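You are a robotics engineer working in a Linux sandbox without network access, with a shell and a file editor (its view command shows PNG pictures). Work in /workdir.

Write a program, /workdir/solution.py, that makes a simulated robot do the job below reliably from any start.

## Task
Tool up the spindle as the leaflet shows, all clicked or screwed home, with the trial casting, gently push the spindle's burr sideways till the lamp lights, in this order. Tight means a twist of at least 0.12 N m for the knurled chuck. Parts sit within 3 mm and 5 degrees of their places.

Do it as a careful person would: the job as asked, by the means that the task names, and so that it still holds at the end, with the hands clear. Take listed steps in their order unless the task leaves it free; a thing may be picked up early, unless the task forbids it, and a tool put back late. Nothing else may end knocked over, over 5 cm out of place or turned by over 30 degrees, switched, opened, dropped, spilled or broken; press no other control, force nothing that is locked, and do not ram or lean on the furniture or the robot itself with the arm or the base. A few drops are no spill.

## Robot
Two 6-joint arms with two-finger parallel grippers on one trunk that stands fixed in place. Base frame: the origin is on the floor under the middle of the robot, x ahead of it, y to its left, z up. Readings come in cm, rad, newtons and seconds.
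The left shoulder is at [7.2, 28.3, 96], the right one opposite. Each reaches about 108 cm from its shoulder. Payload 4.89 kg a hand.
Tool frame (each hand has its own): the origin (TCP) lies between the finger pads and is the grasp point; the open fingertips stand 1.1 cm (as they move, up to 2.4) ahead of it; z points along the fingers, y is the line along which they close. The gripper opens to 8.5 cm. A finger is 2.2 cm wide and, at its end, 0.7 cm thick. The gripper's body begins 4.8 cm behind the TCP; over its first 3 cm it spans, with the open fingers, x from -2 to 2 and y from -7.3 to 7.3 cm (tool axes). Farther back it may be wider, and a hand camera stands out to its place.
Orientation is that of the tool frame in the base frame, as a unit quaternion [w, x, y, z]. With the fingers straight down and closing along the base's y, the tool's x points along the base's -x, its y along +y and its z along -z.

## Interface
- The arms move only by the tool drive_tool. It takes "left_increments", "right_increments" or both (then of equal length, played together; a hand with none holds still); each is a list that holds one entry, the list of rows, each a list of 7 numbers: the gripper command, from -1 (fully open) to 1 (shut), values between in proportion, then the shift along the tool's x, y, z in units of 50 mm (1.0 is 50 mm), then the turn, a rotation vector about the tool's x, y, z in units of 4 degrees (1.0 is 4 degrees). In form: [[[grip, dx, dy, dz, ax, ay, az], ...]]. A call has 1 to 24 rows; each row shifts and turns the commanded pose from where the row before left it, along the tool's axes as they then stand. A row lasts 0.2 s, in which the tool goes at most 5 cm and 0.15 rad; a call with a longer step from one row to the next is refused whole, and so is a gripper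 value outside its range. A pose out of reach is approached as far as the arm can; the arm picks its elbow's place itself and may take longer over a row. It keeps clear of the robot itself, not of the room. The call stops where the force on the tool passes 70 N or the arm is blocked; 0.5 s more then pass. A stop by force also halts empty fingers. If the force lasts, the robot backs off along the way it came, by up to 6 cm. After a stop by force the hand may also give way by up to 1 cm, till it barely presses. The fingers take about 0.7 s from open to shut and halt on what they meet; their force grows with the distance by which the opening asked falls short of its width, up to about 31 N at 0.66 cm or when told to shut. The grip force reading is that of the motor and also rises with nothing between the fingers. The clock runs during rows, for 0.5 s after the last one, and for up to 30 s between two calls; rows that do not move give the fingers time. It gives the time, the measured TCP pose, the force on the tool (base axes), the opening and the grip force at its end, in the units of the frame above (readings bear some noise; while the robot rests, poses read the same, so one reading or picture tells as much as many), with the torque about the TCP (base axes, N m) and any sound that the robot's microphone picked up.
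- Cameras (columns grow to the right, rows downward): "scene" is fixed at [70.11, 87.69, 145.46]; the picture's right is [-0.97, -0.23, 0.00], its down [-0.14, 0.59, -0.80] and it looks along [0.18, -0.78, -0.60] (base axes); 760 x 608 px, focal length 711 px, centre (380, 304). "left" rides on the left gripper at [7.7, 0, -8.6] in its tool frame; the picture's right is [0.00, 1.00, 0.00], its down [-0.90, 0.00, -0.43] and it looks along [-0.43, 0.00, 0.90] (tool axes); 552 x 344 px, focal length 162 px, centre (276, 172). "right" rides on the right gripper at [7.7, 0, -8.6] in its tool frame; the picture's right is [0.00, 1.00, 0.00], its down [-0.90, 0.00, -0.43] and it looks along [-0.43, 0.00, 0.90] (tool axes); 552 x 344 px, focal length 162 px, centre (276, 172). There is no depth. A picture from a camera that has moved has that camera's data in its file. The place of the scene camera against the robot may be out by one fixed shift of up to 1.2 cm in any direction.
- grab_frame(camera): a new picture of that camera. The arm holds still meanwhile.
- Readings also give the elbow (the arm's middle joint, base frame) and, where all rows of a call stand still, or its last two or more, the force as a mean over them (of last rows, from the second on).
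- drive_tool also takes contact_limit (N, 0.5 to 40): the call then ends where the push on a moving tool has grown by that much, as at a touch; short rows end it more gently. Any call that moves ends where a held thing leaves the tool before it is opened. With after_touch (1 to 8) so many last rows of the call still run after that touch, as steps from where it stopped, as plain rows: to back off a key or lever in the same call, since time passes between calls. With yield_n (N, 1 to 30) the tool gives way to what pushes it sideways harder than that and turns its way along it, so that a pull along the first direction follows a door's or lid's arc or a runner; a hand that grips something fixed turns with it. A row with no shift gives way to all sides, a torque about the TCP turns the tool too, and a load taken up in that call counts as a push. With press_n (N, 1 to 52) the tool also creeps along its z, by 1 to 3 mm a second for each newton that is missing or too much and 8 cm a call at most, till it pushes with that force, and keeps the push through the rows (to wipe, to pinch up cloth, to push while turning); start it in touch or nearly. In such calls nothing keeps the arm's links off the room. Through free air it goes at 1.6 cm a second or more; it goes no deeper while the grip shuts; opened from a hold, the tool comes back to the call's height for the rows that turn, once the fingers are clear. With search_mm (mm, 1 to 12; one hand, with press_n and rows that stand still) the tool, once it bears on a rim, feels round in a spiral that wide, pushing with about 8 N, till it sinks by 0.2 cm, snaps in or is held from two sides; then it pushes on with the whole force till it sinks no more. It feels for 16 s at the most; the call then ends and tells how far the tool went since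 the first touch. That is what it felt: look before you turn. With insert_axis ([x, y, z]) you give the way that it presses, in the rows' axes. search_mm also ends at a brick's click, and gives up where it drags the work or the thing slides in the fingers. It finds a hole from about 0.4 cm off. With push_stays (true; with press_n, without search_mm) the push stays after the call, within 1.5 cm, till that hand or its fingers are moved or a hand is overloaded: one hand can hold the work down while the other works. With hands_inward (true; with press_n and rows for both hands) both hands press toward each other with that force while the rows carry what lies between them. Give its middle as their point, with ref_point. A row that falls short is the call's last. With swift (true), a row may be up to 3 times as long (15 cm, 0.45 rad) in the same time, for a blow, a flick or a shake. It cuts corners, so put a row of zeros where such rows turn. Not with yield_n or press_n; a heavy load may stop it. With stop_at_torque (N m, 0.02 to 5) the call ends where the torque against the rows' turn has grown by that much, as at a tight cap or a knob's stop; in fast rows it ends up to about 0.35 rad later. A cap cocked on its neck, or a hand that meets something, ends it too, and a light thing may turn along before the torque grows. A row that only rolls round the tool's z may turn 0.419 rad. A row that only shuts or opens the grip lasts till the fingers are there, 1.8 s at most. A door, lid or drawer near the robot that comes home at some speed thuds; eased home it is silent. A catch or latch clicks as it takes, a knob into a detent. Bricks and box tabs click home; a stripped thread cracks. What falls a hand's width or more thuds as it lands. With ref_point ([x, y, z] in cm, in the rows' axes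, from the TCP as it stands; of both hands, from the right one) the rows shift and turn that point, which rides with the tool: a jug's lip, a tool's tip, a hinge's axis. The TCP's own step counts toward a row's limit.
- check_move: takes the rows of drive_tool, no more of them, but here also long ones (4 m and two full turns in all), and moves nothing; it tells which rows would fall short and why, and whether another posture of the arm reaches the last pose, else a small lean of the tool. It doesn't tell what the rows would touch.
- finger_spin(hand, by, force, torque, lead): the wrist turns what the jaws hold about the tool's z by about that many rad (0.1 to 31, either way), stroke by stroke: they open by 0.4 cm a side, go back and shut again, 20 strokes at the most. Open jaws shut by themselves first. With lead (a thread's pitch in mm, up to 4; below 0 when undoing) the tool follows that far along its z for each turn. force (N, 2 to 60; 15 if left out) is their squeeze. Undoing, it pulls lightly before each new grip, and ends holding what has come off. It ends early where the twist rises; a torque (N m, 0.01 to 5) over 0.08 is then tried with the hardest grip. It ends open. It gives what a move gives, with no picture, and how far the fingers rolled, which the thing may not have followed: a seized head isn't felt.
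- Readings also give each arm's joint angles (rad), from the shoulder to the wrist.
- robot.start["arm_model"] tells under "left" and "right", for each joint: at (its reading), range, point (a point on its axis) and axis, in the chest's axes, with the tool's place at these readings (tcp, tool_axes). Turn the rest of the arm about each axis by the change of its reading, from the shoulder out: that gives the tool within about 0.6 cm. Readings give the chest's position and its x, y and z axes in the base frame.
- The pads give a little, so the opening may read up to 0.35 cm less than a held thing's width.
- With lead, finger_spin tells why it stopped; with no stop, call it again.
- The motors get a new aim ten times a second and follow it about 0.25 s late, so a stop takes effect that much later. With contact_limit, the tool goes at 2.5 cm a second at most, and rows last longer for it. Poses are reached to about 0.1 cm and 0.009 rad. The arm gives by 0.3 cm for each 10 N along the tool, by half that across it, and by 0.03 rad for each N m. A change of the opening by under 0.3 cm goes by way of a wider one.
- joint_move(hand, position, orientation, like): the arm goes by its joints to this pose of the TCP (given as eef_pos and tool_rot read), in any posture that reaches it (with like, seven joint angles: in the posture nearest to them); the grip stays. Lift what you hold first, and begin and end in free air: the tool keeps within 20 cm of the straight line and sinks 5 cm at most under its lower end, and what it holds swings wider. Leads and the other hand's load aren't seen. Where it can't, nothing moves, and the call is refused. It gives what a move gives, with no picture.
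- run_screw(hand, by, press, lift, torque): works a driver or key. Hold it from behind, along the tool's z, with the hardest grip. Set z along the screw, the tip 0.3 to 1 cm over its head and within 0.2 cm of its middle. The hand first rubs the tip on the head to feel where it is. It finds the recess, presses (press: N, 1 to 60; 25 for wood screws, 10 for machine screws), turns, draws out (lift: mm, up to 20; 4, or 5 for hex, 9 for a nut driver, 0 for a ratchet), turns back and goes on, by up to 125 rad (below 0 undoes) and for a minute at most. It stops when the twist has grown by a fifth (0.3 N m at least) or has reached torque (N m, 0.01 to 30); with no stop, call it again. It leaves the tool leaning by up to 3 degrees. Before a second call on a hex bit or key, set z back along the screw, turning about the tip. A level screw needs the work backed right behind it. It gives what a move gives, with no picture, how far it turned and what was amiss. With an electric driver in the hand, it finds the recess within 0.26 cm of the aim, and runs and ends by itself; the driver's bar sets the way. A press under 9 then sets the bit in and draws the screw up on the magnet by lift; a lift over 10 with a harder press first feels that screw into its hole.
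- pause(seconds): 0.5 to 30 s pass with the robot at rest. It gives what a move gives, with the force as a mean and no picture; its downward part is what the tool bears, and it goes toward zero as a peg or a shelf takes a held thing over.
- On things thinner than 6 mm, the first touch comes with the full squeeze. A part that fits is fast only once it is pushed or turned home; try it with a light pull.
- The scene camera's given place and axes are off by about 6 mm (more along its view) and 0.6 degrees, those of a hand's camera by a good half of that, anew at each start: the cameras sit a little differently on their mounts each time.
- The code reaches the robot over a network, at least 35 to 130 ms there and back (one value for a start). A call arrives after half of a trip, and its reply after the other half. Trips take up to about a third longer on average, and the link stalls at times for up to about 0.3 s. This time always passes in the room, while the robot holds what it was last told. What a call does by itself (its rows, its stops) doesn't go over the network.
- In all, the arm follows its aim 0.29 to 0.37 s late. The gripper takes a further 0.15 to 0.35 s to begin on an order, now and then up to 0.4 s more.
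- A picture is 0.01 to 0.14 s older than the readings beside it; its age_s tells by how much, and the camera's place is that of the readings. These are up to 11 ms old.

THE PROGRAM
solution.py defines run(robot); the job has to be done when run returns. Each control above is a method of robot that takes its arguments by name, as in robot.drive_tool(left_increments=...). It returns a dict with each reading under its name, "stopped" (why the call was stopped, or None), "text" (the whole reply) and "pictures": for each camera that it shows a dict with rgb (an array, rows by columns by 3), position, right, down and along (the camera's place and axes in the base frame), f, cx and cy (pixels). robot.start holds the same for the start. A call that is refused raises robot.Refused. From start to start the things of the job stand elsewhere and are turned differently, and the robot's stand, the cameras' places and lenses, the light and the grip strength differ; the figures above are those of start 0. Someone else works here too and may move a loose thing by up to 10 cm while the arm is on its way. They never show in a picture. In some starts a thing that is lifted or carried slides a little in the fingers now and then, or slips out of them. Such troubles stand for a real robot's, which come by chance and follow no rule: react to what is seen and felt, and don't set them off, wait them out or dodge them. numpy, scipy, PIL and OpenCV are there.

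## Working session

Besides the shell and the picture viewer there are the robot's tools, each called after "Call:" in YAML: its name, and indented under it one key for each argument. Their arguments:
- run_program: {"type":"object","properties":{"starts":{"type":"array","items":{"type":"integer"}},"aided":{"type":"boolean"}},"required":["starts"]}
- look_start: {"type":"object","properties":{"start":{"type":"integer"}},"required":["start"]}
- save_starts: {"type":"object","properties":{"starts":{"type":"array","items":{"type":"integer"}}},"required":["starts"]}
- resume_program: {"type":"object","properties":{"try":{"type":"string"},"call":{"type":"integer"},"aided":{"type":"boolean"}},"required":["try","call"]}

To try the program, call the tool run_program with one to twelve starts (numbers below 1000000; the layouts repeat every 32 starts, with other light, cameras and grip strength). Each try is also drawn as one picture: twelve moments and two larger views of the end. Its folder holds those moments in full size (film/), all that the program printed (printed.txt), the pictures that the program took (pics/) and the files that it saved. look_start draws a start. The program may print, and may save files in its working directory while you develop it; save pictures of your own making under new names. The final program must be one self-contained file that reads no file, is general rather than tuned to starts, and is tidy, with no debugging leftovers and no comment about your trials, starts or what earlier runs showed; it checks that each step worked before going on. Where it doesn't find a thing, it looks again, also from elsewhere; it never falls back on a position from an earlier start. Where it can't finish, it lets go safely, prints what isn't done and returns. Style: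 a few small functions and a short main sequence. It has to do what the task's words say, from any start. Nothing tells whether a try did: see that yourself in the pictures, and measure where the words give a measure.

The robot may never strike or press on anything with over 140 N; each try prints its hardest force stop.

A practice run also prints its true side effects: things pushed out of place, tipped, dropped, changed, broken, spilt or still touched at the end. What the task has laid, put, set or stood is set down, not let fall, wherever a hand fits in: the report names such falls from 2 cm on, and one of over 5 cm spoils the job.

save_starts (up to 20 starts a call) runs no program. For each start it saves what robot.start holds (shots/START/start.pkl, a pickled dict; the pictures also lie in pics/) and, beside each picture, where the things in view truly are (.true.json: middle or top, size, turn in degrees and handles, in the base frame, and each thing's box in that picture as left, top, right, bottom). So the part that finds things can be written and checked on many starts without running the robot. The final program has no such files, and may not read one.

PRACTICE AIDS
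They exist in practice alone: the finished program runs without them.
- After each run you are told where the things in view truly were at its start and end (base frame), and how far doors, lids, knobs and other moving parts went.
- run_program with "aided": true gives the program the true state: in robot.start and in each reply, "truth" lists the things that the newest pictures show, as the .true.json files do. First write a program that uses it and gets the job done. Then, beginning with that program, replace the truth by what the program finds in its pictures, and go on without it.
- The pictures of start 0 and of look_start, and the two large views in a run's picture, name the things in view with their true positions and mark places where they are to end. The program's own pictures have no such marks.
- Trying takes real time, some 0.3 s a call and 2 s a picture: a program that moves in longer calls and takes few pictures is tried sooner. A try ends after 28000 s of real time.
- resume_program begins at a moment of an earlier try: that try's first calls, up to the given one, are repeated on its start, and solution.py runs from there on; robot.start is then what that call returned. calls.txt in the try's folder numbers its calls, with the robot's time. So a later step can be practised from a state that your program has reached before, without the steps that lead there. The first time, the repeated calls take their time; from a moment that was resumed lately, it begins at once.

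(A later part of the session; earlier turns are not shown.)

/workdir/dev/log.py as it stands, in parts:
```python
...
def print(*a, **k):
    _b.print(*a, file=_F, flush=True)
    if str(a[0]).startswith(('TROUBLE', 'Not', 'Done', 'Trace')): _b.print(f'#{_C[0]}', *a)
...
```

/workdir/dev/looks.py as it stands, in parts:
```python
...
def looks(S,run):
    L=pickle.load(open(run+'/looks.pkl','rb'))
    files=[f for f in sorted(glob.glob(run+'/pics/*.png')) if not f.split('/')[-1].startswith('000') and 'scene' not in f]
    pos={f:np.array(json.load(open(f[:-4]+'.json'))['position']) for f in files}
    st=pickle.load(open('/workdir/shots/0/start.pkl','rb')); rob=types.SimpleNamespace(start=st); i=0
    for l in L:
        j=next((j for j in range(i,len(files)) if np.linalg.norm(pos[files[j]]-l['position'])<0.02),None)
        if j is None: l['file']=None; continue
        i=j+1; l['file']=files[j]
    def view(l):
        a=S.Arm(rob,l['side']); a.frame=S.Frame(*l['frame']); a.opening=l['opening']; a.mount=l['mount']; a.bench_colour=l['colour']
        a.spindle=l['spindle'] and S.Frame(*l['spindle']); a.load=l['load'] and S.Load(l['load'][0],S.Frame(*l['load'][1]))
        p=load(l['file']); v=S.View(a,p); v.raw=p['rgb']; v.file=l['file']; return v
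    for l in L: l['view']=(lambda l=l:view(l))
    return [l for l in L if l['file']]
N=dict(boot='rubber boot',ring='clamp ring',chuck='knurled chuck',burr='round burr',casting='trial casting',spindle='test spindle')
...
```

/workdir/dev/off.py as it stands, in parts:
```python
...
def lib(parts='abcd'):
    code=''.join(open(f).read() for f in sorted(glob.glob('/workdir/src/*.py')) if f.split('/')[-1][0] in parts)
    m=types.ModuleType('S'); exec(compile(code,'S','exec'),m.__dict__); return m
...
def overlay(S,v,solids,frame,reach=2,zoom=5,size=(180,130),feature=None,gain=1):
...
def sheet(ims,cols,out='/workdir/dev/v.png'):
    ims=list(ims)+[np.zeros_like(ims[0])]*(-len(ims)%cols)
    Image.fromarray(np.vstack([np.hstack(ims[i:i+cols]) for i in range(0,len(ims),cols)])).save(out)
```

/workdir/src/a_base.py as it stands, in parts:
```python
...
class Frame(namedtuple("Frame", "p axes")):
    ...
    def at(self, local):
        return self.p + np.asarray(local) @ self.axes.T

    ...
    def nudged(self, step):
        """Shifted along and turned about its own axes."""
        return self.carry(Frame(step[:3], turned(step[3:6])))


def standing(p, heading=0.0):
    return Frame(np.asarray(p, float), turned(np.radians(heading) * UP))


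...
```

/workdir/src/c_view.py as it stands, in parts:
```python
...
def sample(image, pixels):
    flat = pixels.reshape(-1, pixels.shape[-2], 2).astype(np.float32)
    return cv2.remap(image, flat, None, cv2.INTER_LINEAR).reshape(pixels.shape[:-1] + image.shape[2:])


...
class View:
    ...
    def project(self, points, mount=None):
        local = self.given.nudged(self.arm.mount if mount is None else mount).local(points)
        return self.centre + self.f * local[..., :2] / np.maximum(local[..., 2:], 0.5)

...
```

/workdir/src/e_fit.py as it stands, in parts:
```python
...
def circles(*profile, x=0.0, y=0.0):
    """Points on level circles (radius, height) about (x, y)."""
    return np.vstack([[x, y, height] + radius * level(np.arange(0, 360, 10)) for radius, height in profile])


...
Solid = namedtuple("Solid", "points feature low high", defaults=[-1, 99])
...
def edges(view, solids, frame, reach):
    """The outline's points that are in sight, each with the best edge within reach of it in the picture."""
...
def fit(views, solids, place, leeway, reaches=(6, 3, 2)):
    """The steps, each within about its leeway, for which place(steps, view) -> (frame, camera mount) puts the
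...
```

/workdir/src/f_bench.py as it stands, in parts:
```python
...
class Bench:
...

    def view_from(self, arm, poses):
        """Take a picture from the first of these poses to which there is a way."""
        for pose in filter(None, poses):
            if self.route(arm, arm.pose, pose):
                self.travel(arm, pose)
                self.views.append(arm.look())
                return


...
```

```bash
cd /workdir/dev && cat > t19.py <<'E'
from looks import *
S=lib('abcdefg')
from scipy.optimize import least_squares
import glob
def solids(q):
    return [S.Solid(S.circles((q[0],q[1]),x=q[2]),'dark')]+[S.Solid(np.vstack([S.circles((q[3],q[4]),x=x,y=y) for x in(q[5],q[6])]),'dark') for y in(-q[7],q[7])]
q=np.array([0.95,4.6,5,0.65,1.5,-4.6,-0.5,2]); V=[]
for run in sorted(glob.glob('/workdir/runs/02[78]*')):
    for l in looks(S,run):
        t=l['truth'].get(N['casting'])
        if t and t.get('tilt')==0 and l['by']=='pick' and np.linalg.norm(l['frame'][0][:2]-t['centre'][:2])<7: V.append([l['view'](),S.standing([*t['centre'][:2],74],t['yaw'])])
print(len(V))
for it in range(4):
    sh=[]
    for e in V:
        v,f=e; st,s=S.fit([v],solids(q),lambda s,_:(f.nudged(s),None),S.ON_BENCH,(3,2)); e[1]=f.nudged(st); sh.append(s)
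    seen=[[S.edges(v,[sol],f,2) for sol in solids(q)] for v,f in V]
    def res(q2):
        out=[0.3*(q2[2]-5)]
        for (v,f),E in zip(V,seen):
            for sol,found in zip(solids(q2),E):
                px=v.project(f.at(sol.points)); out+=list(found.weights*np.arcsinh(((px@found.normals.T).max(0)-(found.pixels*found.normals).sum(1))/0.3))
        return np.array(out)
    r=least_squares(res,q,max_nfev=8); q=r.x; print(q,np.abs(r.fun).mean(),np.mean(sh))
ims=[overlay(S,v,solids(q),f,zoom=3,size=(250,150)) for v,f in (V[2],V[8])]
L=[l for l in looks(S,'/workdir/runs/028_start27') if l['by']=='view_from' and l['spindle']]
for l in sorted(L,key=lambda l:np.linalg.norm(np.array(l['position'][:2])-l['spindle'][0][:2]))[:2]:
    v=l['view'](); x,y=np.meshgrid(np.arange(-12.5,12.5,1/30),np.arange(7.5,-7.5,-1/30)); P=v.arm.spindle.at(np.dstack([x,y,x*0+1.4]))
    ims.append(S.sample(v.raw,v.project(P))[:450,:750])
sheet(ims,2)
E
python t19.py
```

```text
33
[ 0.97  4.62  5.01  0.66  1.51 -4.71 -0.41  2.  ] 0.8321644339392085 0.8004491
[ 0.97  4.61  5.    0.66  1.52 -4.7  -0.41  2.  ] 0.8150778721552622 0.87070686
[ 0.97  4.61  5.    0.66  1.52 -4.7  -0.41  2.  ] 0.8133615434391563 0.8689539
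[ 0.97  4.61  5.    0.66  1.52 -4.7  -0.41  2.  ] 0.8123480443736821 0.87248814
```

View /workdir/dev/v.png

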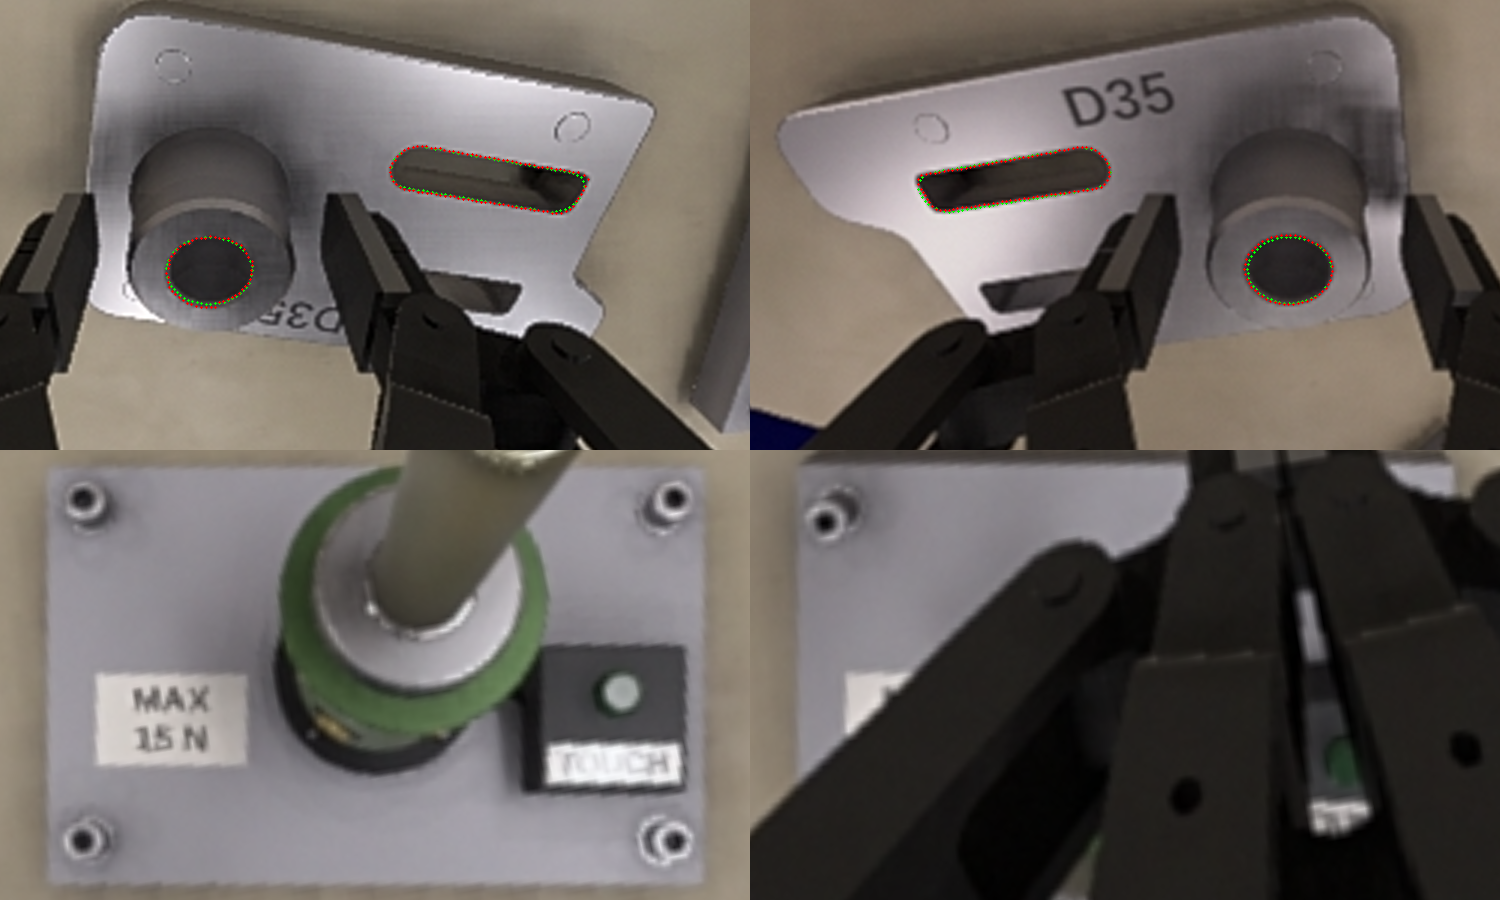

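```bash
cd /workdir && ls && wc -l src/*.py && cat src/a_base.py src/b_arm.py src/c_view.py
```

```text
dev
old
pics
runs
shots
solution.py
src
src_old1
src_old2
start0
  160 src/a_base.py
   87 src/b_arm.py
   48 src/c_view.py
   68 src/d_find.py
  131 src/e_fit.py
  152 src/f_bench.py
  314 src/g_job.py
  960 total
"""Tool up the floating spindle (boot, ring, chuck, burr) and try it with the casting.

Lengths are in cm, forces in N, headings and tilts in degrees.
"""
from collections import namedtuple
from itertools import cycle, product, takewhile

import cv2
import numpy as np
from scipy import ndimage
from scipy.optimize import least_squares
from scipy.spatial.transform import Rotation

UP = np.array([0.0, 0.0, 1.0])
BENCH_TOP = 74.0


class Trouble(Exception):
    """A step did not work."""


# ---------------------------------------------------------------- geometry

def unit(v):
    return v / np.linalg.norm(v, axis=-1, keepdims=True)


def level(heading):
    """The horizontal unit vector with this heading."""
    h = np.radians(heading)
    return np.stack([np.cos(h), np.sin(h), 0 * h], axis=-1)


def bearing(v):
    return np.degrees(np.arctan2(v[1], v[0]))


def wrap(angle):
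    return (angle + 180) % 360 - 180


def turned(rotvec):
    return Rotation.from_rotvec(rotvec).as_matrix()


class Frame(namedtuple("Frame", "p axes")):
    """Where a thing is: its origin, and its axes as columns."""

    def at(self, local):
        return self.p + np.asarray(local) @ self.axes.T

    def local(self, points):
        return (points - self.p) @ self.axes

    def carry(self, inner):
        return Frame(self.at(inner.p), self.axes @ inner.axes)

    def relative(self, outer):
        return Frame(self.local(outer.p), self.axes.T @ outer.axes)

    def inverse(self):
        return self.relative(standing(0 * UP))

    def nudged(self, step):
        """Shifted along and turned about its own axes."""
        return self.carry(Frame(step[:3], turned(step[3:6])))


def standing(p, heading=0.0):
    return Frame(np.asarray(p, float), turned(np.radians(heading) * UP))


class Pose(namedtuple("Pose", "p heading tilt")):
    """A pose of the TCP with level jaws: the camera is on the heading's side, and the fingers lean that way."""

    @property
    def frame(self):
        (ch, ct), (sh, st) = np.cos(np.radians(self[1:])), np.sin(np.radians(self[1:]))
        return Frame(self.p, np.array([[ch * ct, sh, ch * st], [sh * ct, -ch, sh * st], [st, 0, -ct]]))

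    def shifted(self, by):
        return self._replace(p=self.p + by)

    def at_height(self, z):
        return self.shifted((z - self.p[2]) * UP)


def pose_of(frame):
    p, axes = frame
    heading = bearing(np.cross(UP, axes[:, 1]))
    return Pose(p, heading, np.degrees(np.arctan2(axes[:, 2] @ level(heading), -axes[2, 2])))


def line(start, goal, long_way=False, step=4.0):
    """The poses from start to goal, each one row from the last."""
    turn, lean = wrap(goal.heading - start.heading), goal.tilt - start.tilt
    turn -= np.copysign(360, turn) * long_way
    count = int(max(np.linalg.norm(goal.p - start.p) / step, np.hypot(turn, lean) / 7.5)) + 1
    return [Pose(start.p + s * (goal.p - start.p), start.heading + s * turn, start.tilt + s * lean)
            for s in np.arange(1, count + 1) / count]


# ---------------------------------------------------------------- shapes

# Each thing as rounded prisms over its foot: x, y, half length, half width, radius, bottom, top.
BULK = {name: np.array(prisms) for name, prisms in {
    "spindle": [(0, 0, 11, 7, 0, 0, 2.2), (6.4, -1.7, 3.3, 2.4, 0, 1.4, 3.8), (0, 0, 0, 0, 3.4, 1.4, 10.9),
                (0, 0, 0, 0, 1.0, 10.9, 18.8)],
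    "leaflet": [(0.62 * k, 0, 9.7 - 0.62 * k, 21, 0, 0, 2.65 * (k + 1)) for k in range(10)],
    "casting": [(0, 0, 7.5, 4, 1, 0, 1.6), (5, 0, 0, 0, 2.2, 0, 4.6)],
    "block": [(0, 0, 6.5, 2, 0, 0, 1.8), (-4, 0, 0, 0, 0.6, 0, 5.4), (4, 0, 0, 0, 0.6, 0, 5.4)],
    "boot": [(0, 0, 0, 0, 2.6, 0, 1.8), (0, 0, 0, 0, 2.0, 0, 3.2)],
    "ring": [(0, 0, 0, 0, 2.95, 0, 1.1)],
    "chuck": [(0, 0, 0, 0, 1.2, 0, 3.2)],
    "burr": [(0, 0, 0, 0, 0.3, 0, 3.2), (0, 0, 0, 0, 0.8, 3.2, 4.75)],
}.items()}


def distance(prisms, points):
    """From points to the nearest of the prisms."""
    points = points[..., None, :]
    side = np.linalg.norm(np.maximum(np.abs(points[..., :2] - prisms[:, :2]) - prisms[:, 2:4], 0), axis=-1)
    over = np.maximum(points[..., 2] - prisms[:, 6], prisms[:, 5] - points[..., 2])
    return np.hypot(np.maximum(side - prisms[:, 4], 0), np.maximum(over, 0)).min(axis=-1)


def corners(prism):
    x, y, length, width, radius, *heights = prism
    around = level(np.arange(15, 360, 30))
    outline = [x, y, 0] + np.sign(around) * [length, width, 0] + around * radius
    return np.vstack([outline + z * UP for z in heights])


def spheres(prisms, frame):
    """Spheres that fill the prisms, as x, y, z, radius."""
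    return np.array([(*frame.at([x + i * length, y + j * width, z]), radius)
                     for x, y, length, width, radius, *heights in prisms for z in heights
                     for i in np.linspace(-1, 1, int(length) + 1) for j in np.linspace(-1, 1, int(width) + 1)])


def finger_reach(opening):
    """How far the fingertips stand ahead of the TCP."""
    return np.sqrt(5.7 ** 2 - (opening / 2 - 0.63) ** 2) - 3.3


def finger_prisms(opening):
    """The fingers and their links in the tool's frame."""
    half, tip = opening / 2, finger_reach(opening)
    one = np.array([(0, half + 0.4, 1.1, 0.4, 0, tip - 1.5, tip), (0, half + 0.9, 1.1, 0.9, 0, tip - 4, tip - 1.5),
                    (0, half + 1.4, 1.5, 1.7, 0, tip - 6.2, tip - 4), (0, 0.5 * half + 2.9, 1.9, 3, 0, -8.5, tip - 6.2)])
    return np.vstack([one, one * [1, -1, 1, 1, 1, 1, 1], (0, 0, 2, 3.4, 0, -8.5, -5.6)])


def hand_spheres(opening):
    """The hand and its camera in the tool's frame, as x, y, z, radius; the fingertips come first."""
    half, tip = opening / 2, finger_reach(opening)
    one = [(x, half + 0.45, tip - back, 0.55) for back in (0.5, 1.4) for x in (-0.6, 0.6)]
    one += [(0, half + 0.9, tip - 2.8, 1.2), (0, half + 1.4, tip - 5, 1.7), (0, half / 2 + 3, -7.3, 2.3), (0, 1.2, -7.1, 2.3)]
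    return np.array([(x, side * y, z, r) for x, y, z, r in one for side in (-1, 1)]
                    + [(0, 0, -11.5, 4.2), (0, 0, -16, 4.4), (0, 0, -20, 4.8), (8, 0, -9.8, 2.8), (5, 0, -12, 2)])


# ---------------------------------------------------------------- the arms

class Arm:
    """One arm: its latest readings, its reach and its basic moves."""

    UPPER, FORE, OFFSET, WRIST, HAND = 42.5, 39.2, 13.4, 10.0, 24.2
    ROLL_LIMIT = 168

    def __init__(self, robot, side):
        self.robot, self.side, self.grip, self.heard = robot, side, 1.0, ""
        self.inward = 1 if side == "right" else -1
        self.base = np.add(robot.start["chest position"], robot.start["arm_model"][side]["point"][0])
        self.rest = Pose(np.array([48.0, -50.0 * self.inward, 112.0]), 180, 0)
        self.mount, self.bench_colour, self.spindle, self.load = np.zeros(6), None, None, None
        self.read(robot.start)

    def read(self, reply):
        w, x, y, z = reply[self.side + "_tool_rot"]
        self.frame = Frame(np.array(reply[self.side + "_eef_pos"]), Rotation.from_quat([x, y, z, w]).as_matrix())
        self.force = np.array(reply[self.side + "_ft_force"])
        self.opening = reply[self.side + "_grip_width"]
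        self.stopped = reply["stopped"]
        self.heard += " ".join(line for line in reply["text"].splitlines() if line.startswith("heard"))
        return reply

    @property
    def pose(self):
        return pose_of(self.frame)

    def links(self, tool):
        """The elbow, the forearm's end, the wrist's two joints and the hand's roll; None if the tool's frame is out of reach."""
        x, y, z = tool.axes.T
        outer = tool.p - self.HAND * z
        reach = outer - self.base
        swing = bearing(reach) - self.inward * np.degrees(np.arcsin(self.OFFSET / np.hypot(*reach[:2])))
        across = level(swing + 90)
        link = unit(np.cross(z, across))
        inner = outer - self.WRIST * link
        end = inner - self.inward * self.OFFSET * across
        span = np.linalg.norm(end - self.base)
        roll = bearing([-link @ x, link @ y])
        if abs(z @ across) > 0.9 or not 30 < span < self.UPPER + self.FORE - 0.8 or abs(roll) > self.ROLL_LIMIT:
            return None
        along = (self.UPPER ** 2 - self.FORE ** 2 + span ** 2) / (2 * span)
        way = (end - self.base) / span
        elbow = self.base + along * way + np.sqrt(self.UPPER ** 2 - along ** 2) * np.cross(way, across)
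        return elbow, end, inner, outer, roll

    def roll_between(self, start, goal):
        rolls = [links[-1] for links in (self.links(start.frame), self.links(goal.frame)) if links] or [0]
        return abs(rolls[0] - rolls[-1])

    def call(self, control, **arguments):
        return self.read(getattr(self.robot, control)(**arguments))

    def drive(self, rows, **how):
        for first in range(0, len(rows), 24):
            self.call("drive_tool", **{self.side + "_increments": [rows[first:first + 24]]}, **how)
            if self.stopped:
                break

    def follow(self, poses, **how):
        frames = [self.frame] + [pose.frame for pose in poses]
        steps = [a.relative(b) for a, b in zip(frames, frames[1:])]
        self.drive([np.r_[self.grip, p / 5, Rotation.from_matrix(axes).as_rotvec(degrees=True) / 4].tolist()
                    for p, axes in steps], **how)

    def hold_still(self, rows=1, **how):
        self.drive([[self.grip] + [0.0] * 6] * rows, **how)

    def press(self, force, way, rows, **how):
        """Creep this way until the push has reached the force."""
        self.hold_still(rows, press_n=force, insert_axis=(way @ self.frame.axes).tolist(), **how)

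    def jaws(self, opening):
        self.grip = float(np.clip(1 - opening / 4.25, -1, 1))
        self.hold_still()

    def settle(self, pose):
        """A short and exact move through free air."""
        x, y, z, w = Rotation.from_matrix(pose.frame.axes).as_quat().tolist()
        self.call("joint_move", hand=self.side, position=pose.p.tolist(), orientation=[w, x, y, z])

    def look(self):
        return View(self, self.robot.grab_frame(camera=self.side)["pictures"][self.side])


# ---------------------------------------------------------------- pictures

def sample(image, pixels):
    flat = pixels.reshape(-1, pixels.shape[-2], 2).astype(np.float32)
    return cv2.remap(image, flat, None, cv2.INTER_LINEAR).reshape(pixels.shape[:-1] + image.shape[2:])


def grid(low, high, cell):
    x, y = np.meshgrid(*(np.arange(a, b, cell) for a, b in zip(low, high)), indexing="ij")
    return np.dstack([x, y, np.full_like(x, BENCH_TOP)])


class View:
    """A picture from a hand's camera, with its colours taken relative to the bench top's."""

    def __init__(self, arm, picture):
        axes = np.column_stack([picture[key] for key in ("right", "down", "along")])
        self.arm, self.tool, self.given = arm, arm.frame, Frame(np.array(picture["position"]), axes)
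        self.f, self.centre = picture["f"], np.array([picture["cx"], picture["cy"]]) - 0.5
        rgb = picture["rgb"].astype(np.float32) + 4
        self.free = self.without(np.ones(rgb.shape[:2], np.float32), finger_prisms(arm.opening), arm.frame, 3)
        if arm.bench_colour is None:
            pixels = self.project(grid([70, -40], [110, 45], 1.0))
            arm.bench_colour = np.median(sample(rgb, pixels)[sample(self.free, pixels) > 0.9], axis=0)
        red, green, blue = cv2.GaussianBlur(rgb / arm.bench_colour, (0, 0), 0.6).transpose(2, 0, 1)
        grey = (red + green + blue) / 3
        self.dark, self.black = np.maximum(1 - grey, 0), -np.log(grey) / 4
        self.cool = np.clip((blue - red) / (blue + red) / 0.15, -0.3, 1.3)
        self.pale = np.clip(self.cool, 0, 0.6) * np.clip(2.4 - 4 * self.dark, 0, 1) / 0.6
        self.green, self.warm = green - (red + blue) / 2, -self.cool

    def project(self, points, mount=None):
        local = self.given.nudged(self.arm.mount if mount is None else mount).local(points)
        return self.centre + self.f * local[..., :2] / np.maximum(local[..., 2:], 0.5)

    def shows(self, point):
        return sample(self.free, self.project(point + 1.5 * level(np.arange(0, 360, 60)))).min() > 0.9

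    def without(self, mask, prisms, frame, margin):
        """The mask less the pixels that these prisms cover."""
        mask = mask.copy()
        for prism in prisms:
            hull = cv2.convexHull(self.project(frame.at(corners(prism))).round().astype(np.int32))
            cv2.fillConvexPoly(mask, hull, 0)
            cv2.polylines(mask, [hull], True, 0, 2 * margin)
        return mask
```

```bash
cd /workdir && cat src/d_find.py src/e_fit.py
```

```text
# ---------------------------------------------------------------- finding things on the bench

CELL = 0.25
MAP = grid([56, -64], [126, 70], CELL)

# How each thing looks from above: a colour feature, the heights and headings to try, the least score, and
# patches (weight, x, y, half length, half width, radius) painted over one another.
Pattern = namedtuple("Pattern", "feature heights headings least patches")
PATTERNS = {
    "spindle": Pattern("pale", [1.2], range(0, 360, 4), 0.4,
                       [(-1, 0, 0, 11, 7, 2), (1, 0, 0, 11, 7, 0), (-2, 0, 0, 0, 0, 3), (-3, 7.3, -1, 2, 1.2, 0)]),
    "casting": Pattern("pale", [1.5], range(0, 360, 4), 0.4,
                       [(-1, 0, 0, 7.5, 4, 2.5), (1, 1.1, 0, 6.4, 4, 1), (1, -6, 3.1, 1.5, 0.9, 1),
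                        (-3, -2.55, 2, 2, 0, 0.7), (-3, -2.55, -2, 2, 0, 0.7)]),
    "leaflet": Pattern("cool", [0.2], range(-60, 61, 3), 0.2, [(-1, -10, 0, 3, 24, 0), (1, -4.7, 0, 5, 21, 0)]),
    "boot": Pattern("dark", [1.5], [0], 0.35, [(-1, 0, 0, 0, 0, 4), (0, 0, 0, 0, 0, 2.8), (1, 0, 0, 0, 0, 2.3)]),
    "block": Pattern("pale", [1.8], range(0, 180, 4), 0.3, [(-1, 0, 0, 6.5, 2, 1.5), (1, 0, 0, 6.5, 2, 0)]),
    "ring": Pattern("cool", [0.7], [0], 0.12, [(-1, 0, 0, 0, 0, 4), (1, 0, 0, 0, 0, 3.05), (-1, 0, 0, 0, 0, 2.5)]),
    "chuck": Pattern("dark", [1.4], [0], 0.3, [(-1, 0, 0, 0, 0, 2.8), (0, 0, 0, 0, 0, 1.7), (1, 0, 0, 0, 0, 1.2)]),
    "burr": Pattern("dark", [0.8, 1.8, 2.9, 3.95], [0], 0.2,
                    [(-1, 0, 0, 0, 0, 1.6), (0, 0, 0, 0, 0, 1.0), (1, 0, 0, 0, 0, 0.75)]),
}


def blend(views, masks, feature, points):
    """A colour feature at these points, over all views that show them; near and steep views count most."""
    total, weight = 0, 0.05
    for view, mask in zip(views, masks):
        pixels, way = view.project(points), view.given.p - points
        share = sample(mask, pixels) * (25 * way[..., 2] / (way ** 2).sum(axis=-1)) ** 2
        total, weight = total + share * sample(getattr(view, feature), pixels), weight + share
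    return total / weight


def bench_area(views):
    """The cells of the map that lie on the bench top."""
    cool = blend(views, [view.free for view in views], "cool", MAP)
    labels, _ = ndimage.label(ndimage.binary_erosion((cool < 0.15) & (cool != 0), iterations=4))
    cells = np.argwhere(labels == np.bincount(labels[labels > 0]).argmax())[:, ::-1].astype(np.int32)
    return cv2.fillConvexPoly(np.zeros(MAP.shape[:2], np.uint8), cv2.convexHull(cells), 1) > 0


def kernel(patches, heading):
    half = np.ceil(max(np.hypot(abs(x) + a, abs(y) + b) + r for _, x, y, a, b, r in patches))
    cells = standing([0, 0, BENCH_TOP], heading).local(grid([-half] * 2, [half + CELL / 2] * 2, CELL))
    weights = np.zeros(cells.shape[:2])
    for weight, *shape in patches:
        weights[distance(np.array([shape + [0, 0]]), cells) == 0] = weight
    return weights / np.where(weights > 0, weights[weights > 0].sum(), -weights[weights < 0].sum())


def spots(name, views, area, known):
    """The few places where the thing's pattern fits best among the pixels that no known thing explains."""
    pattern, masks = PATTERNS[name], [view.free for view in views]
    for other, frame in known.items():
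        pale_base = pattern.feature == "dark" and other in ("spindle", "block")
        masks = [view.without(mask, BULK[other][int(pale_base):], frame, 1) for view, mask in zip(views, masks)]
    layers = [blend(views, masks, pattern.feature, MAP + height * UP) * area for height in pattern.heights]
    scores = np.array([np.max([cv2.filter2D(layer, -1, kernel(pattern.patches, heading)) for layer in layers], axis=0)
                       for heading in pattern.headings]) * ndimage.binary_erosion(area, iterations=4)
    found = []
    while scores.max() > pattern.least and len(found) < 4:
        turn, *cell = np.unravel_index(scores.argmax(), scores.shape)
        found.append(standing(MAP[tuple(cell)], pattern.headings[turn]))
        scores[:, np.linalg.norm(MAP - found[-1].p, axis=2) < 2.5] = 0
    return found


# ---------------------------------------------------------------- fitting outlines to edges

def circles(*profile, x=0.0, y=0.0):
    """Points on level circles (radius, height) about (x, y)."""
    return np.vstack([[x, y, height] + radius * level(np.arange(0, 360, 10)) for radius, height in profile])


# Convex solids whose outlines show as a step in a colour feature, between two heights.
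Solid = namedtuple("Solid", "points feature low high", defaults=[-1, 99])
SOLIDS = {
    "spindle": [Solid(np.array(list(product((-11, 11), (-7, 7), (0, 1.4)))), "cool", 1.39),
                Solid(circles((3.35, 1.4), (3.35, 2)), "dark", 1, 1.5),
                Solid(circles((2.9, 8.9), (2.9, 9.9)), "green", 9.89),
                Solid(circles((0.96, 11), (0.96, 17.9)), "dark", 12.5, 17.5)],
    "block": [Solid(np.array(list(product((-6.5, 6.5), (-2, 2), (0, 1.8)))), "cool", 1.79)],
    "casting": [Solid(circles((0.95, 4.6), x=5), "dark")] + [
        Solid(np.vstack([circles((0.65, 1.5), x=x, y=y) for x in (-4.6, -0.5)]), "dark") for y in (-2, 2)],
    "boot": [Solid(circles((2.56, 0), (2.56, 1.4), (1.9, 2.0)), "dark"), Solid(circles((1.47, 2), (1.47, 3.2)), "dark")],
    "ring": [Solid(circles((2.98, 0.95)), "cool"), Solid(circles((2.55, 0.95)), "warm")],
    "chuck": [Solid(circles((1.19, 0), (1.19, 1.2)), "dark"), Solid(circles((0.92, 1.2), (0.92, 3.12)), "dark"),
              Solid(circles((0.35, 3.15)), "black")],
    "burr": [Solid(circles(*((0.75 * np.sin(a), 3.95 + 0.75 * np.cos(a)) for a in np.linspace(0, np.pi, 13))), "dark"),
             Solid(circles((0.27, 0), (0.27, 3.3)), "dark")],
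}
Edges = namedtuple("Edges", "points normals pixels weights")


def outline(view, solid, frame):
    """Evenly spaced points of a solid's outline in its own frame, their pixels and their outward normals."""
    pixels = view.project(frame.at(solid.points)).astype(np.float32)
    ring = cv2.convexHull(pixels, returnPoints=False).ravel()
    ring = np.r_[ring, ring[0]]
    sides = np.diff(pixels[ring], axis=0)
    way = np.r_[0, np.linalg.norm(sides, axis=1).cumsum()]
    marks = np.linspace(0, way[-1], int(np.clip(way[-1] / 1.5, 12, 160)) + 1)[:-1] + 1e-3
    points = np.column_stack([np.interp(marks, way, column) for column in solid.points[ring].T])
    return points, view.project(frame.at(points)), unit(sides[np.searchsorted(way, marks) - 1])[:, ::-1] * [1, -1]


def edges(view, solids, frame, reach):
    """The outline's points that are in sight, each with the best edge within reach of it in the picture."""
    outlines = [outline(view, solid, frame) for solid in solids]
    steps, found = np.arange(-reach - 1.5, reach + 1.6, 0.5), []
    for solid, (points, pixels, normals) in zip(solids, outlines):
        across = pixels[:, None] + steps[:, None] * normals[:, None]
        fall = -2 * np.gradient(sample(getattr(view, solid.feature), across), axis=1)
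        peak = np.argmax((fall * (1 - 0.4 * (steps / steps[-1]) ** 2))[:, 3:-3], axis=1) + 3
        strength = fall[np.arange(len(peak)), peak]
        near = np.maximum(fall - strength[:, None] / 2, 0) * (np.abs(steps - steps[peak, None]) < 1.6)
        offset = (near * steps).sum(axis=1) / (near.sum(axis=1) + 1e-9)
        shown = (sample(view.free, across[:, 3:-3]).min(axis=1) > 0.9) & (solid.low < points[:, 2]) & (points[:, 2] < solid.high)
        for other, (_, rim, outward) in zip(solids, outlines):
            if other is not solid and other.feature == solid.feature:
                shown &= ((pixels[:, None] - rim) * outward).sum(axis=2).max(axis=1) > 0
        found.append(Edges(points, normals, pixels + offset[:, None] * normals, np.clip(strength / 0.08, 0, 1)))
        found[-1] = [column[shown] for column in found[-1]]
    return Edges(*map(np.concatenate, zip(*found)))


def fit(views, solids, place, leeway, reaches=(6, 3, 2)):
    """The steps, each within about its leeway, for which place(steps, view) -> (frame, camera mount) puts the
    outlines on the pictures' edges; and the share of the outlines that then lies on an edge."""
    def misses(scaled):
        for view, found in zip(views, seen):
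            frame, mount = place(scaled * leeway, view)
            yield ((view.project(frame.at(found.points), mount) - found.pixels) * found.normals).sum(axis=1)

    def misfit(scaled):
        return np.r_[weights * 0.1 * reach * np.arcsinh(np.concatenate(list(misses(scaled))) / (0.1 * reach)), 0.4 * scaled]

    scaled = np.zeros(len(leeway))
    for reach in reaches:
        seen = [edges(view, solids, place(scaled * leeway, view)[0], reach) for view in views]
        weights = np.concatenate([found.weights for found in seen])
        scaled = least_squares(misfit, scaled, max_nfev=12).x
    close = np.abs(np.concatenate(list(misses(scaled)))) < 0.8
    return scaled * leeway, (weights * close).sum() / (len(close) + 10)


MIDDLE = {"block": 0, "casting": 0, "boot": 1.2, "ring": 0.55, "chuck": 1.4, "burr": 3.95}
LEANS = {"block": (), "casting": (), "boot": (115, 180), "ring": (20,), "chuck": (98, 180), "burr": (50, 83)}
ON_BENCH = np.array([0.5, 0.5, 0, 0, 0, 0.05])
ANYHOW = np.array([0.5, 0.5, 0.5, 0.3, 0.3, 0.3])
Sighting = namedtuple("Sighting", "share frame")


def refined(name, views, frame, leeway, reaches=(4, 3, 2), axes=np.eye(3)):
    """Fit a thing to the views by shifting its middle along these axes and turning it about them."""
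    def place(steps, _=None):
        middle, turn = frame.at(MIDDLE[name] * UP), turned(axes @ steps[3:])
        return Frame(middle + axes @ steps[:3] + turn @ (frame.p - middle), turn @ frame.axes), None

    steps, share = fit(views, SOLIDS[name], place, leeway, reaches)
    return Sighting(share, place(steps)[0])


def toppled(name, middle):
    """Ways in which the part may lie or lean with its middle over this point."""
    for lean, heading in product(LEANS[name], range(0, 360, 30)):
        axes = turned(np.radians(lean) * level(heading))
        lowest = min((solid.points @ axes[2]).min() for solid in SOLIDS[name])
        if lean < 180 or heading == 0:
            yield Frame((middle - MIDDLE[name] * axes[:, 2]) * [1, 1, 0] + (BENCH_TOP - lowest) * UP, axes)


def locate(name, views, roughs):
    """The best sighting of a thing at any of these rough places, standing or else toppled."""
    def nearest(frame):
        showing = [view for view in views if view.shows(frame.at(MIDDLE[name] * UP))]
        return sorted(showing, key=lambda view: np.linalg.norm(view.given.p - frame.p))[:4]

    places = [(rough, nearest(rough)) for rough in roughs if nearest(rough)]
    found = [Sighting(0, None)] + [refined(name, near, rough, ON_BENCH) for rough, near in places]
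    for rough, near in places:
        if max(share for share, _ in found) < 0.6:
            tried = [refined(name, near, frame, ANYHOW) for frame in toppled(name, rough.p)]
            found += [Sighting(share - 0.08, frame) for share, frame in tried if frame.axes[2, 2] < 0.97]
    return max(found, key=lambda sighting: sighting.share)


def calibrate(arm, views, spindle):
    """Find how the arm's camera sits on its mount, and the spindle's frame by this arm's readings."""
    def place(steps, _=None):
        return spindle.nudged([steps[6], steps[7], 0, 0, 0, steps[8]]), arm.mount + steps[:6]

    for reaches in ((6, 4), (3, 2), (2, 2)):
        steps, share = fit(views, SOLIDS["spindle"], place, np.array([0.4] * 3 + [0.01] * 3 + [0.6, 0.6, 0.05]), reaches)
        spindle, arm.mount = place(steps)
    return spindle, share
```

```bash
cd /workdir && cat src/f_bench.py
```

```text
# ---------------------------------------------------------------- moving about the bench

LENS = np.array([7.7, 0, -8.6])
HEADINGS = range(-180, 180, 10)
EMPTY = 0.3
SCAN = {"right": [(74, -4), (73, -22), (73, -38), (96, -38), (96, -15)], "left": [(96, 10), (96, 32), (75, 34), (74, 16)]}


class Bench:
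    """The two arms, and what is known of the things within their reach."""

    def __init__(self, robot):
        self.arms = [Arm(robot, "right"), Arm(robot, "left")]
        self.things, self.places, self.views, self.area = {}, {}, [], None
        self.loose = ["boot", "ring", "chuck", "burr", "casting"]
        self.shifts = cycle([0 * UP, *(7 * level(np.arange(0, 1000, 137)))])

    def clearance(self, arm, pose, opening, ignore=()):
        """The least gap between the arm and the room; below zero if the pose is out of reach."""
        tool = pose.frame
        links = arm.links(tool)
        if links is None:
            return -1.0
        elbow, end, inner, outer, _ = links
        hand = hand_spheres(opening)
        if arm.load:
            hand = np.vstack([hand, spheres(BULK[arm.load.name], arm.load.frame)])
        centres = np.vstack([tool.at(hand[:, :3]), outer, inner, (inner + end) / 2, np.linspace(end, elbow, 5)])
        radii = np.r_[hand[:, 3], 6.5, 6.5, 6, 7.5, [5.5] * 4]
        gaps = [(centres[:, 2] - radii)[10:] - BENCH_TOP + 0.5]
        gaps += [distance(BULK[name], frame.local(centres)) - radii for name, frame in self.things.items() if name not in ignore]
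        return np.concatenate(gaps).min()

    def route(self, arm, start, goal):
        """Poses that lead up, across and to above the goal, as low and as straight as is free; None if there are none."""
        heights = np.arange(max(min(start.p[2], goal.p[2]), BENCH_TOP + 10), 117, 3)
        wound = arm.roll_between(start, goal) > 180
        for long_way, pull, height in product((wound, not wound), (0, 12, 24), heights):
            high = [pose.at_height(max(height, pose.p[2])) for pose in (start, goal)]
            first, last = ([low, *takewhile(lambda pose: arm.links(pose.frame), line(low, top, step=2))][-1]
                           for low, top in zip((start, goal), high))
            near = [pose.shifted(pull * unit((arm.base - pose.p) * [1, 1, 0])) for pose in high]
            near = [pose._replace(tilt=0) if long_way else pose for pose in near]
            across = line(first, near[0]) + line(*near, long_way) + line(near[1], last)
            if all(self.clearance(arm, pose, arm.opening) > 2 for pose in across[::-1]):
                return line(start, first) + across
        return None

    def travel(self, arm, goal):
        """Take the arm to this pose, with the other arm out of the way."""
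        for other in self.arms:
            if other is not arm and np.linalg.norm(other.frame.p - other.rest.p) > 3:
                self.move(other, other.rest)
        self.move(arm, goal)

    def move(self, arm, goal):
        poses = self.route(arm, arm.pose, goal)
        if poses is None:
            raise Trouble(f"the {arm.side} arm has no free way")
        arm.follow(poses)
        if not arm.stopped and poses[-1].p[2] > goal.p[2] + 0.5:
            arm.follow(line(arm.pose, poses[-1]) + line(poses[-1], goal))
        if arm.load and arm.opening < EMPTY:
            raise Trouble(f"the {arm.load.name} has left the hand")
        if arm.stopped or np.linalg.norm(arm.frame.p - goal.p) > 2:
            raise Trouble(f"the {arm.side} arm did not arrive ({arm.stopped})")

    def viewpoint(self, arm, point, heading, ahead, aside, heights, tilts):
        """The first free pose whose camera has the point so far ahead of it and to its left; None if none is."""
        for height, tilt in product(heights, tilts):
            pose = Pose(np.zeros(3), heading, tilt)
            pose = pose.shifted(point - ahead * level(heading) - aside * level(heading + 90) + height * UP - pose.frame.at(LENS))
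            if self.clearance(arm, pose, 0) > 3:
                return pose
        return None

    def view_from(self, arm, poses):
        """Take a picture from the first of these poses to which there is a way."""
        for pose in filter(None, poses):
            if self.route(arm, arm.pose, pose):
                self.travel(arm, pose)
                self.views.append(arm.look())
                return


def first_look(bench):
    """Find the big things from high above, looking again from elsewhere while one is missing."""
    for arm in bench.arms[::-1]:
        arm.follow(line(arm.pose, arm.rest))
    for x, aside in ((76, 5), (72, 17), (72, -7)):
        for arm in bench.arms:
            for y in (-28, -2):
                arm.follow(line(arm.pose, Pose(np.array([x, y * arm.inward + aside, 107]), 180, -12)))
                bench.views.append(arm.look())
            arm.follow(line(arm.pose, arm.rest))
        bench.area, bench.things = bench_area(bench.views), {}
        for name in ("spindle", "casting", "leaflet"):
            for frame in spots(name, bench.views, bench.area, bench.things)[:1]:
                bench.things[name] = frame
        if len(bench.things) == 3:
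            break
    if "spindle" not in bench.things:
        raise Trouble("the spindle was not found")


def circle_spindle(bench, arm):
    """Look at the spindle from sides as far apart as the arm's reach allows."""
    foot = bench.things["spindle"].p
    outward = bearing(foot - arm.base)
    for turn, ahead, aside in ((-35, 8, 3), (-35, 2, -8), (-90, 5, 6), (90, 5, -6), (35, 2, 8), (35, 8, -3)):
        headings = sorted(HEADINGS, key=lambda heading: abs(wrap(heading - outward - turn)))
        bench.view_from(arm, (bench.viewpoint(arm, foot, heading, ahead, aside, (31, 35), (35, 45)) for heading in headings))


def scan(bench, arm, shift):
    """Look down on the arm's half of the bench."""
    for x, y in SCAN[arm.side]:
        poses = [bench.viewpoint(arm, [x, y, BENCH_TOP] + shift, heading, 4, 0, (26, 32, 38), (20, 35, 50)) for heading in HEADINGS]
        bench.view_from(arm, sorted(filter(None, poses), key=lambda p: arm.roll_between(arm.pose, p) + 18 * p.p[2] + 3 * p.tilt))


def place_things(bench, names):
    """Find these things in the latest views; one that does not show counts as being where it was last seen."""
    known = {name: frame for name, frame in bench.things.items() if name not in names}
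    for name in (name for name in PATTERNS if name in names):
        share, frame = locate(name, bench.views, spots(name, bench.views, bench.area, known))
        if share > 0.42:
            known[name] = frame
    bench.things.update(known)


def survey(bench):
    """Calibrate both cameras on the spindle, and find everything on the bench."""
    first_look(bench)
    distant, shift = len(bench.views), next(bench.shifts)
    for arm in bench.arms:
        circle_spindle(bench, arm)
        arm.spindle, _ = calibrate(arm, [view for view in bench.views if view.arm is arm], bench.things["spindle"])
        scan(bench, arm, shift)
    bench.things["spindle"] = arm.spindle
    del bench.views[:distant]
    place_things(bench, ["block"] + bench.loose)


def search(bench):
    """Look for the loose things anew, each time from other places."""
    bench.views, shift = [], next(bench.shifts)
    for arm in bench.arms:
        scan(bench, arm, shift)
    place_things(bench, bench.loose)
```

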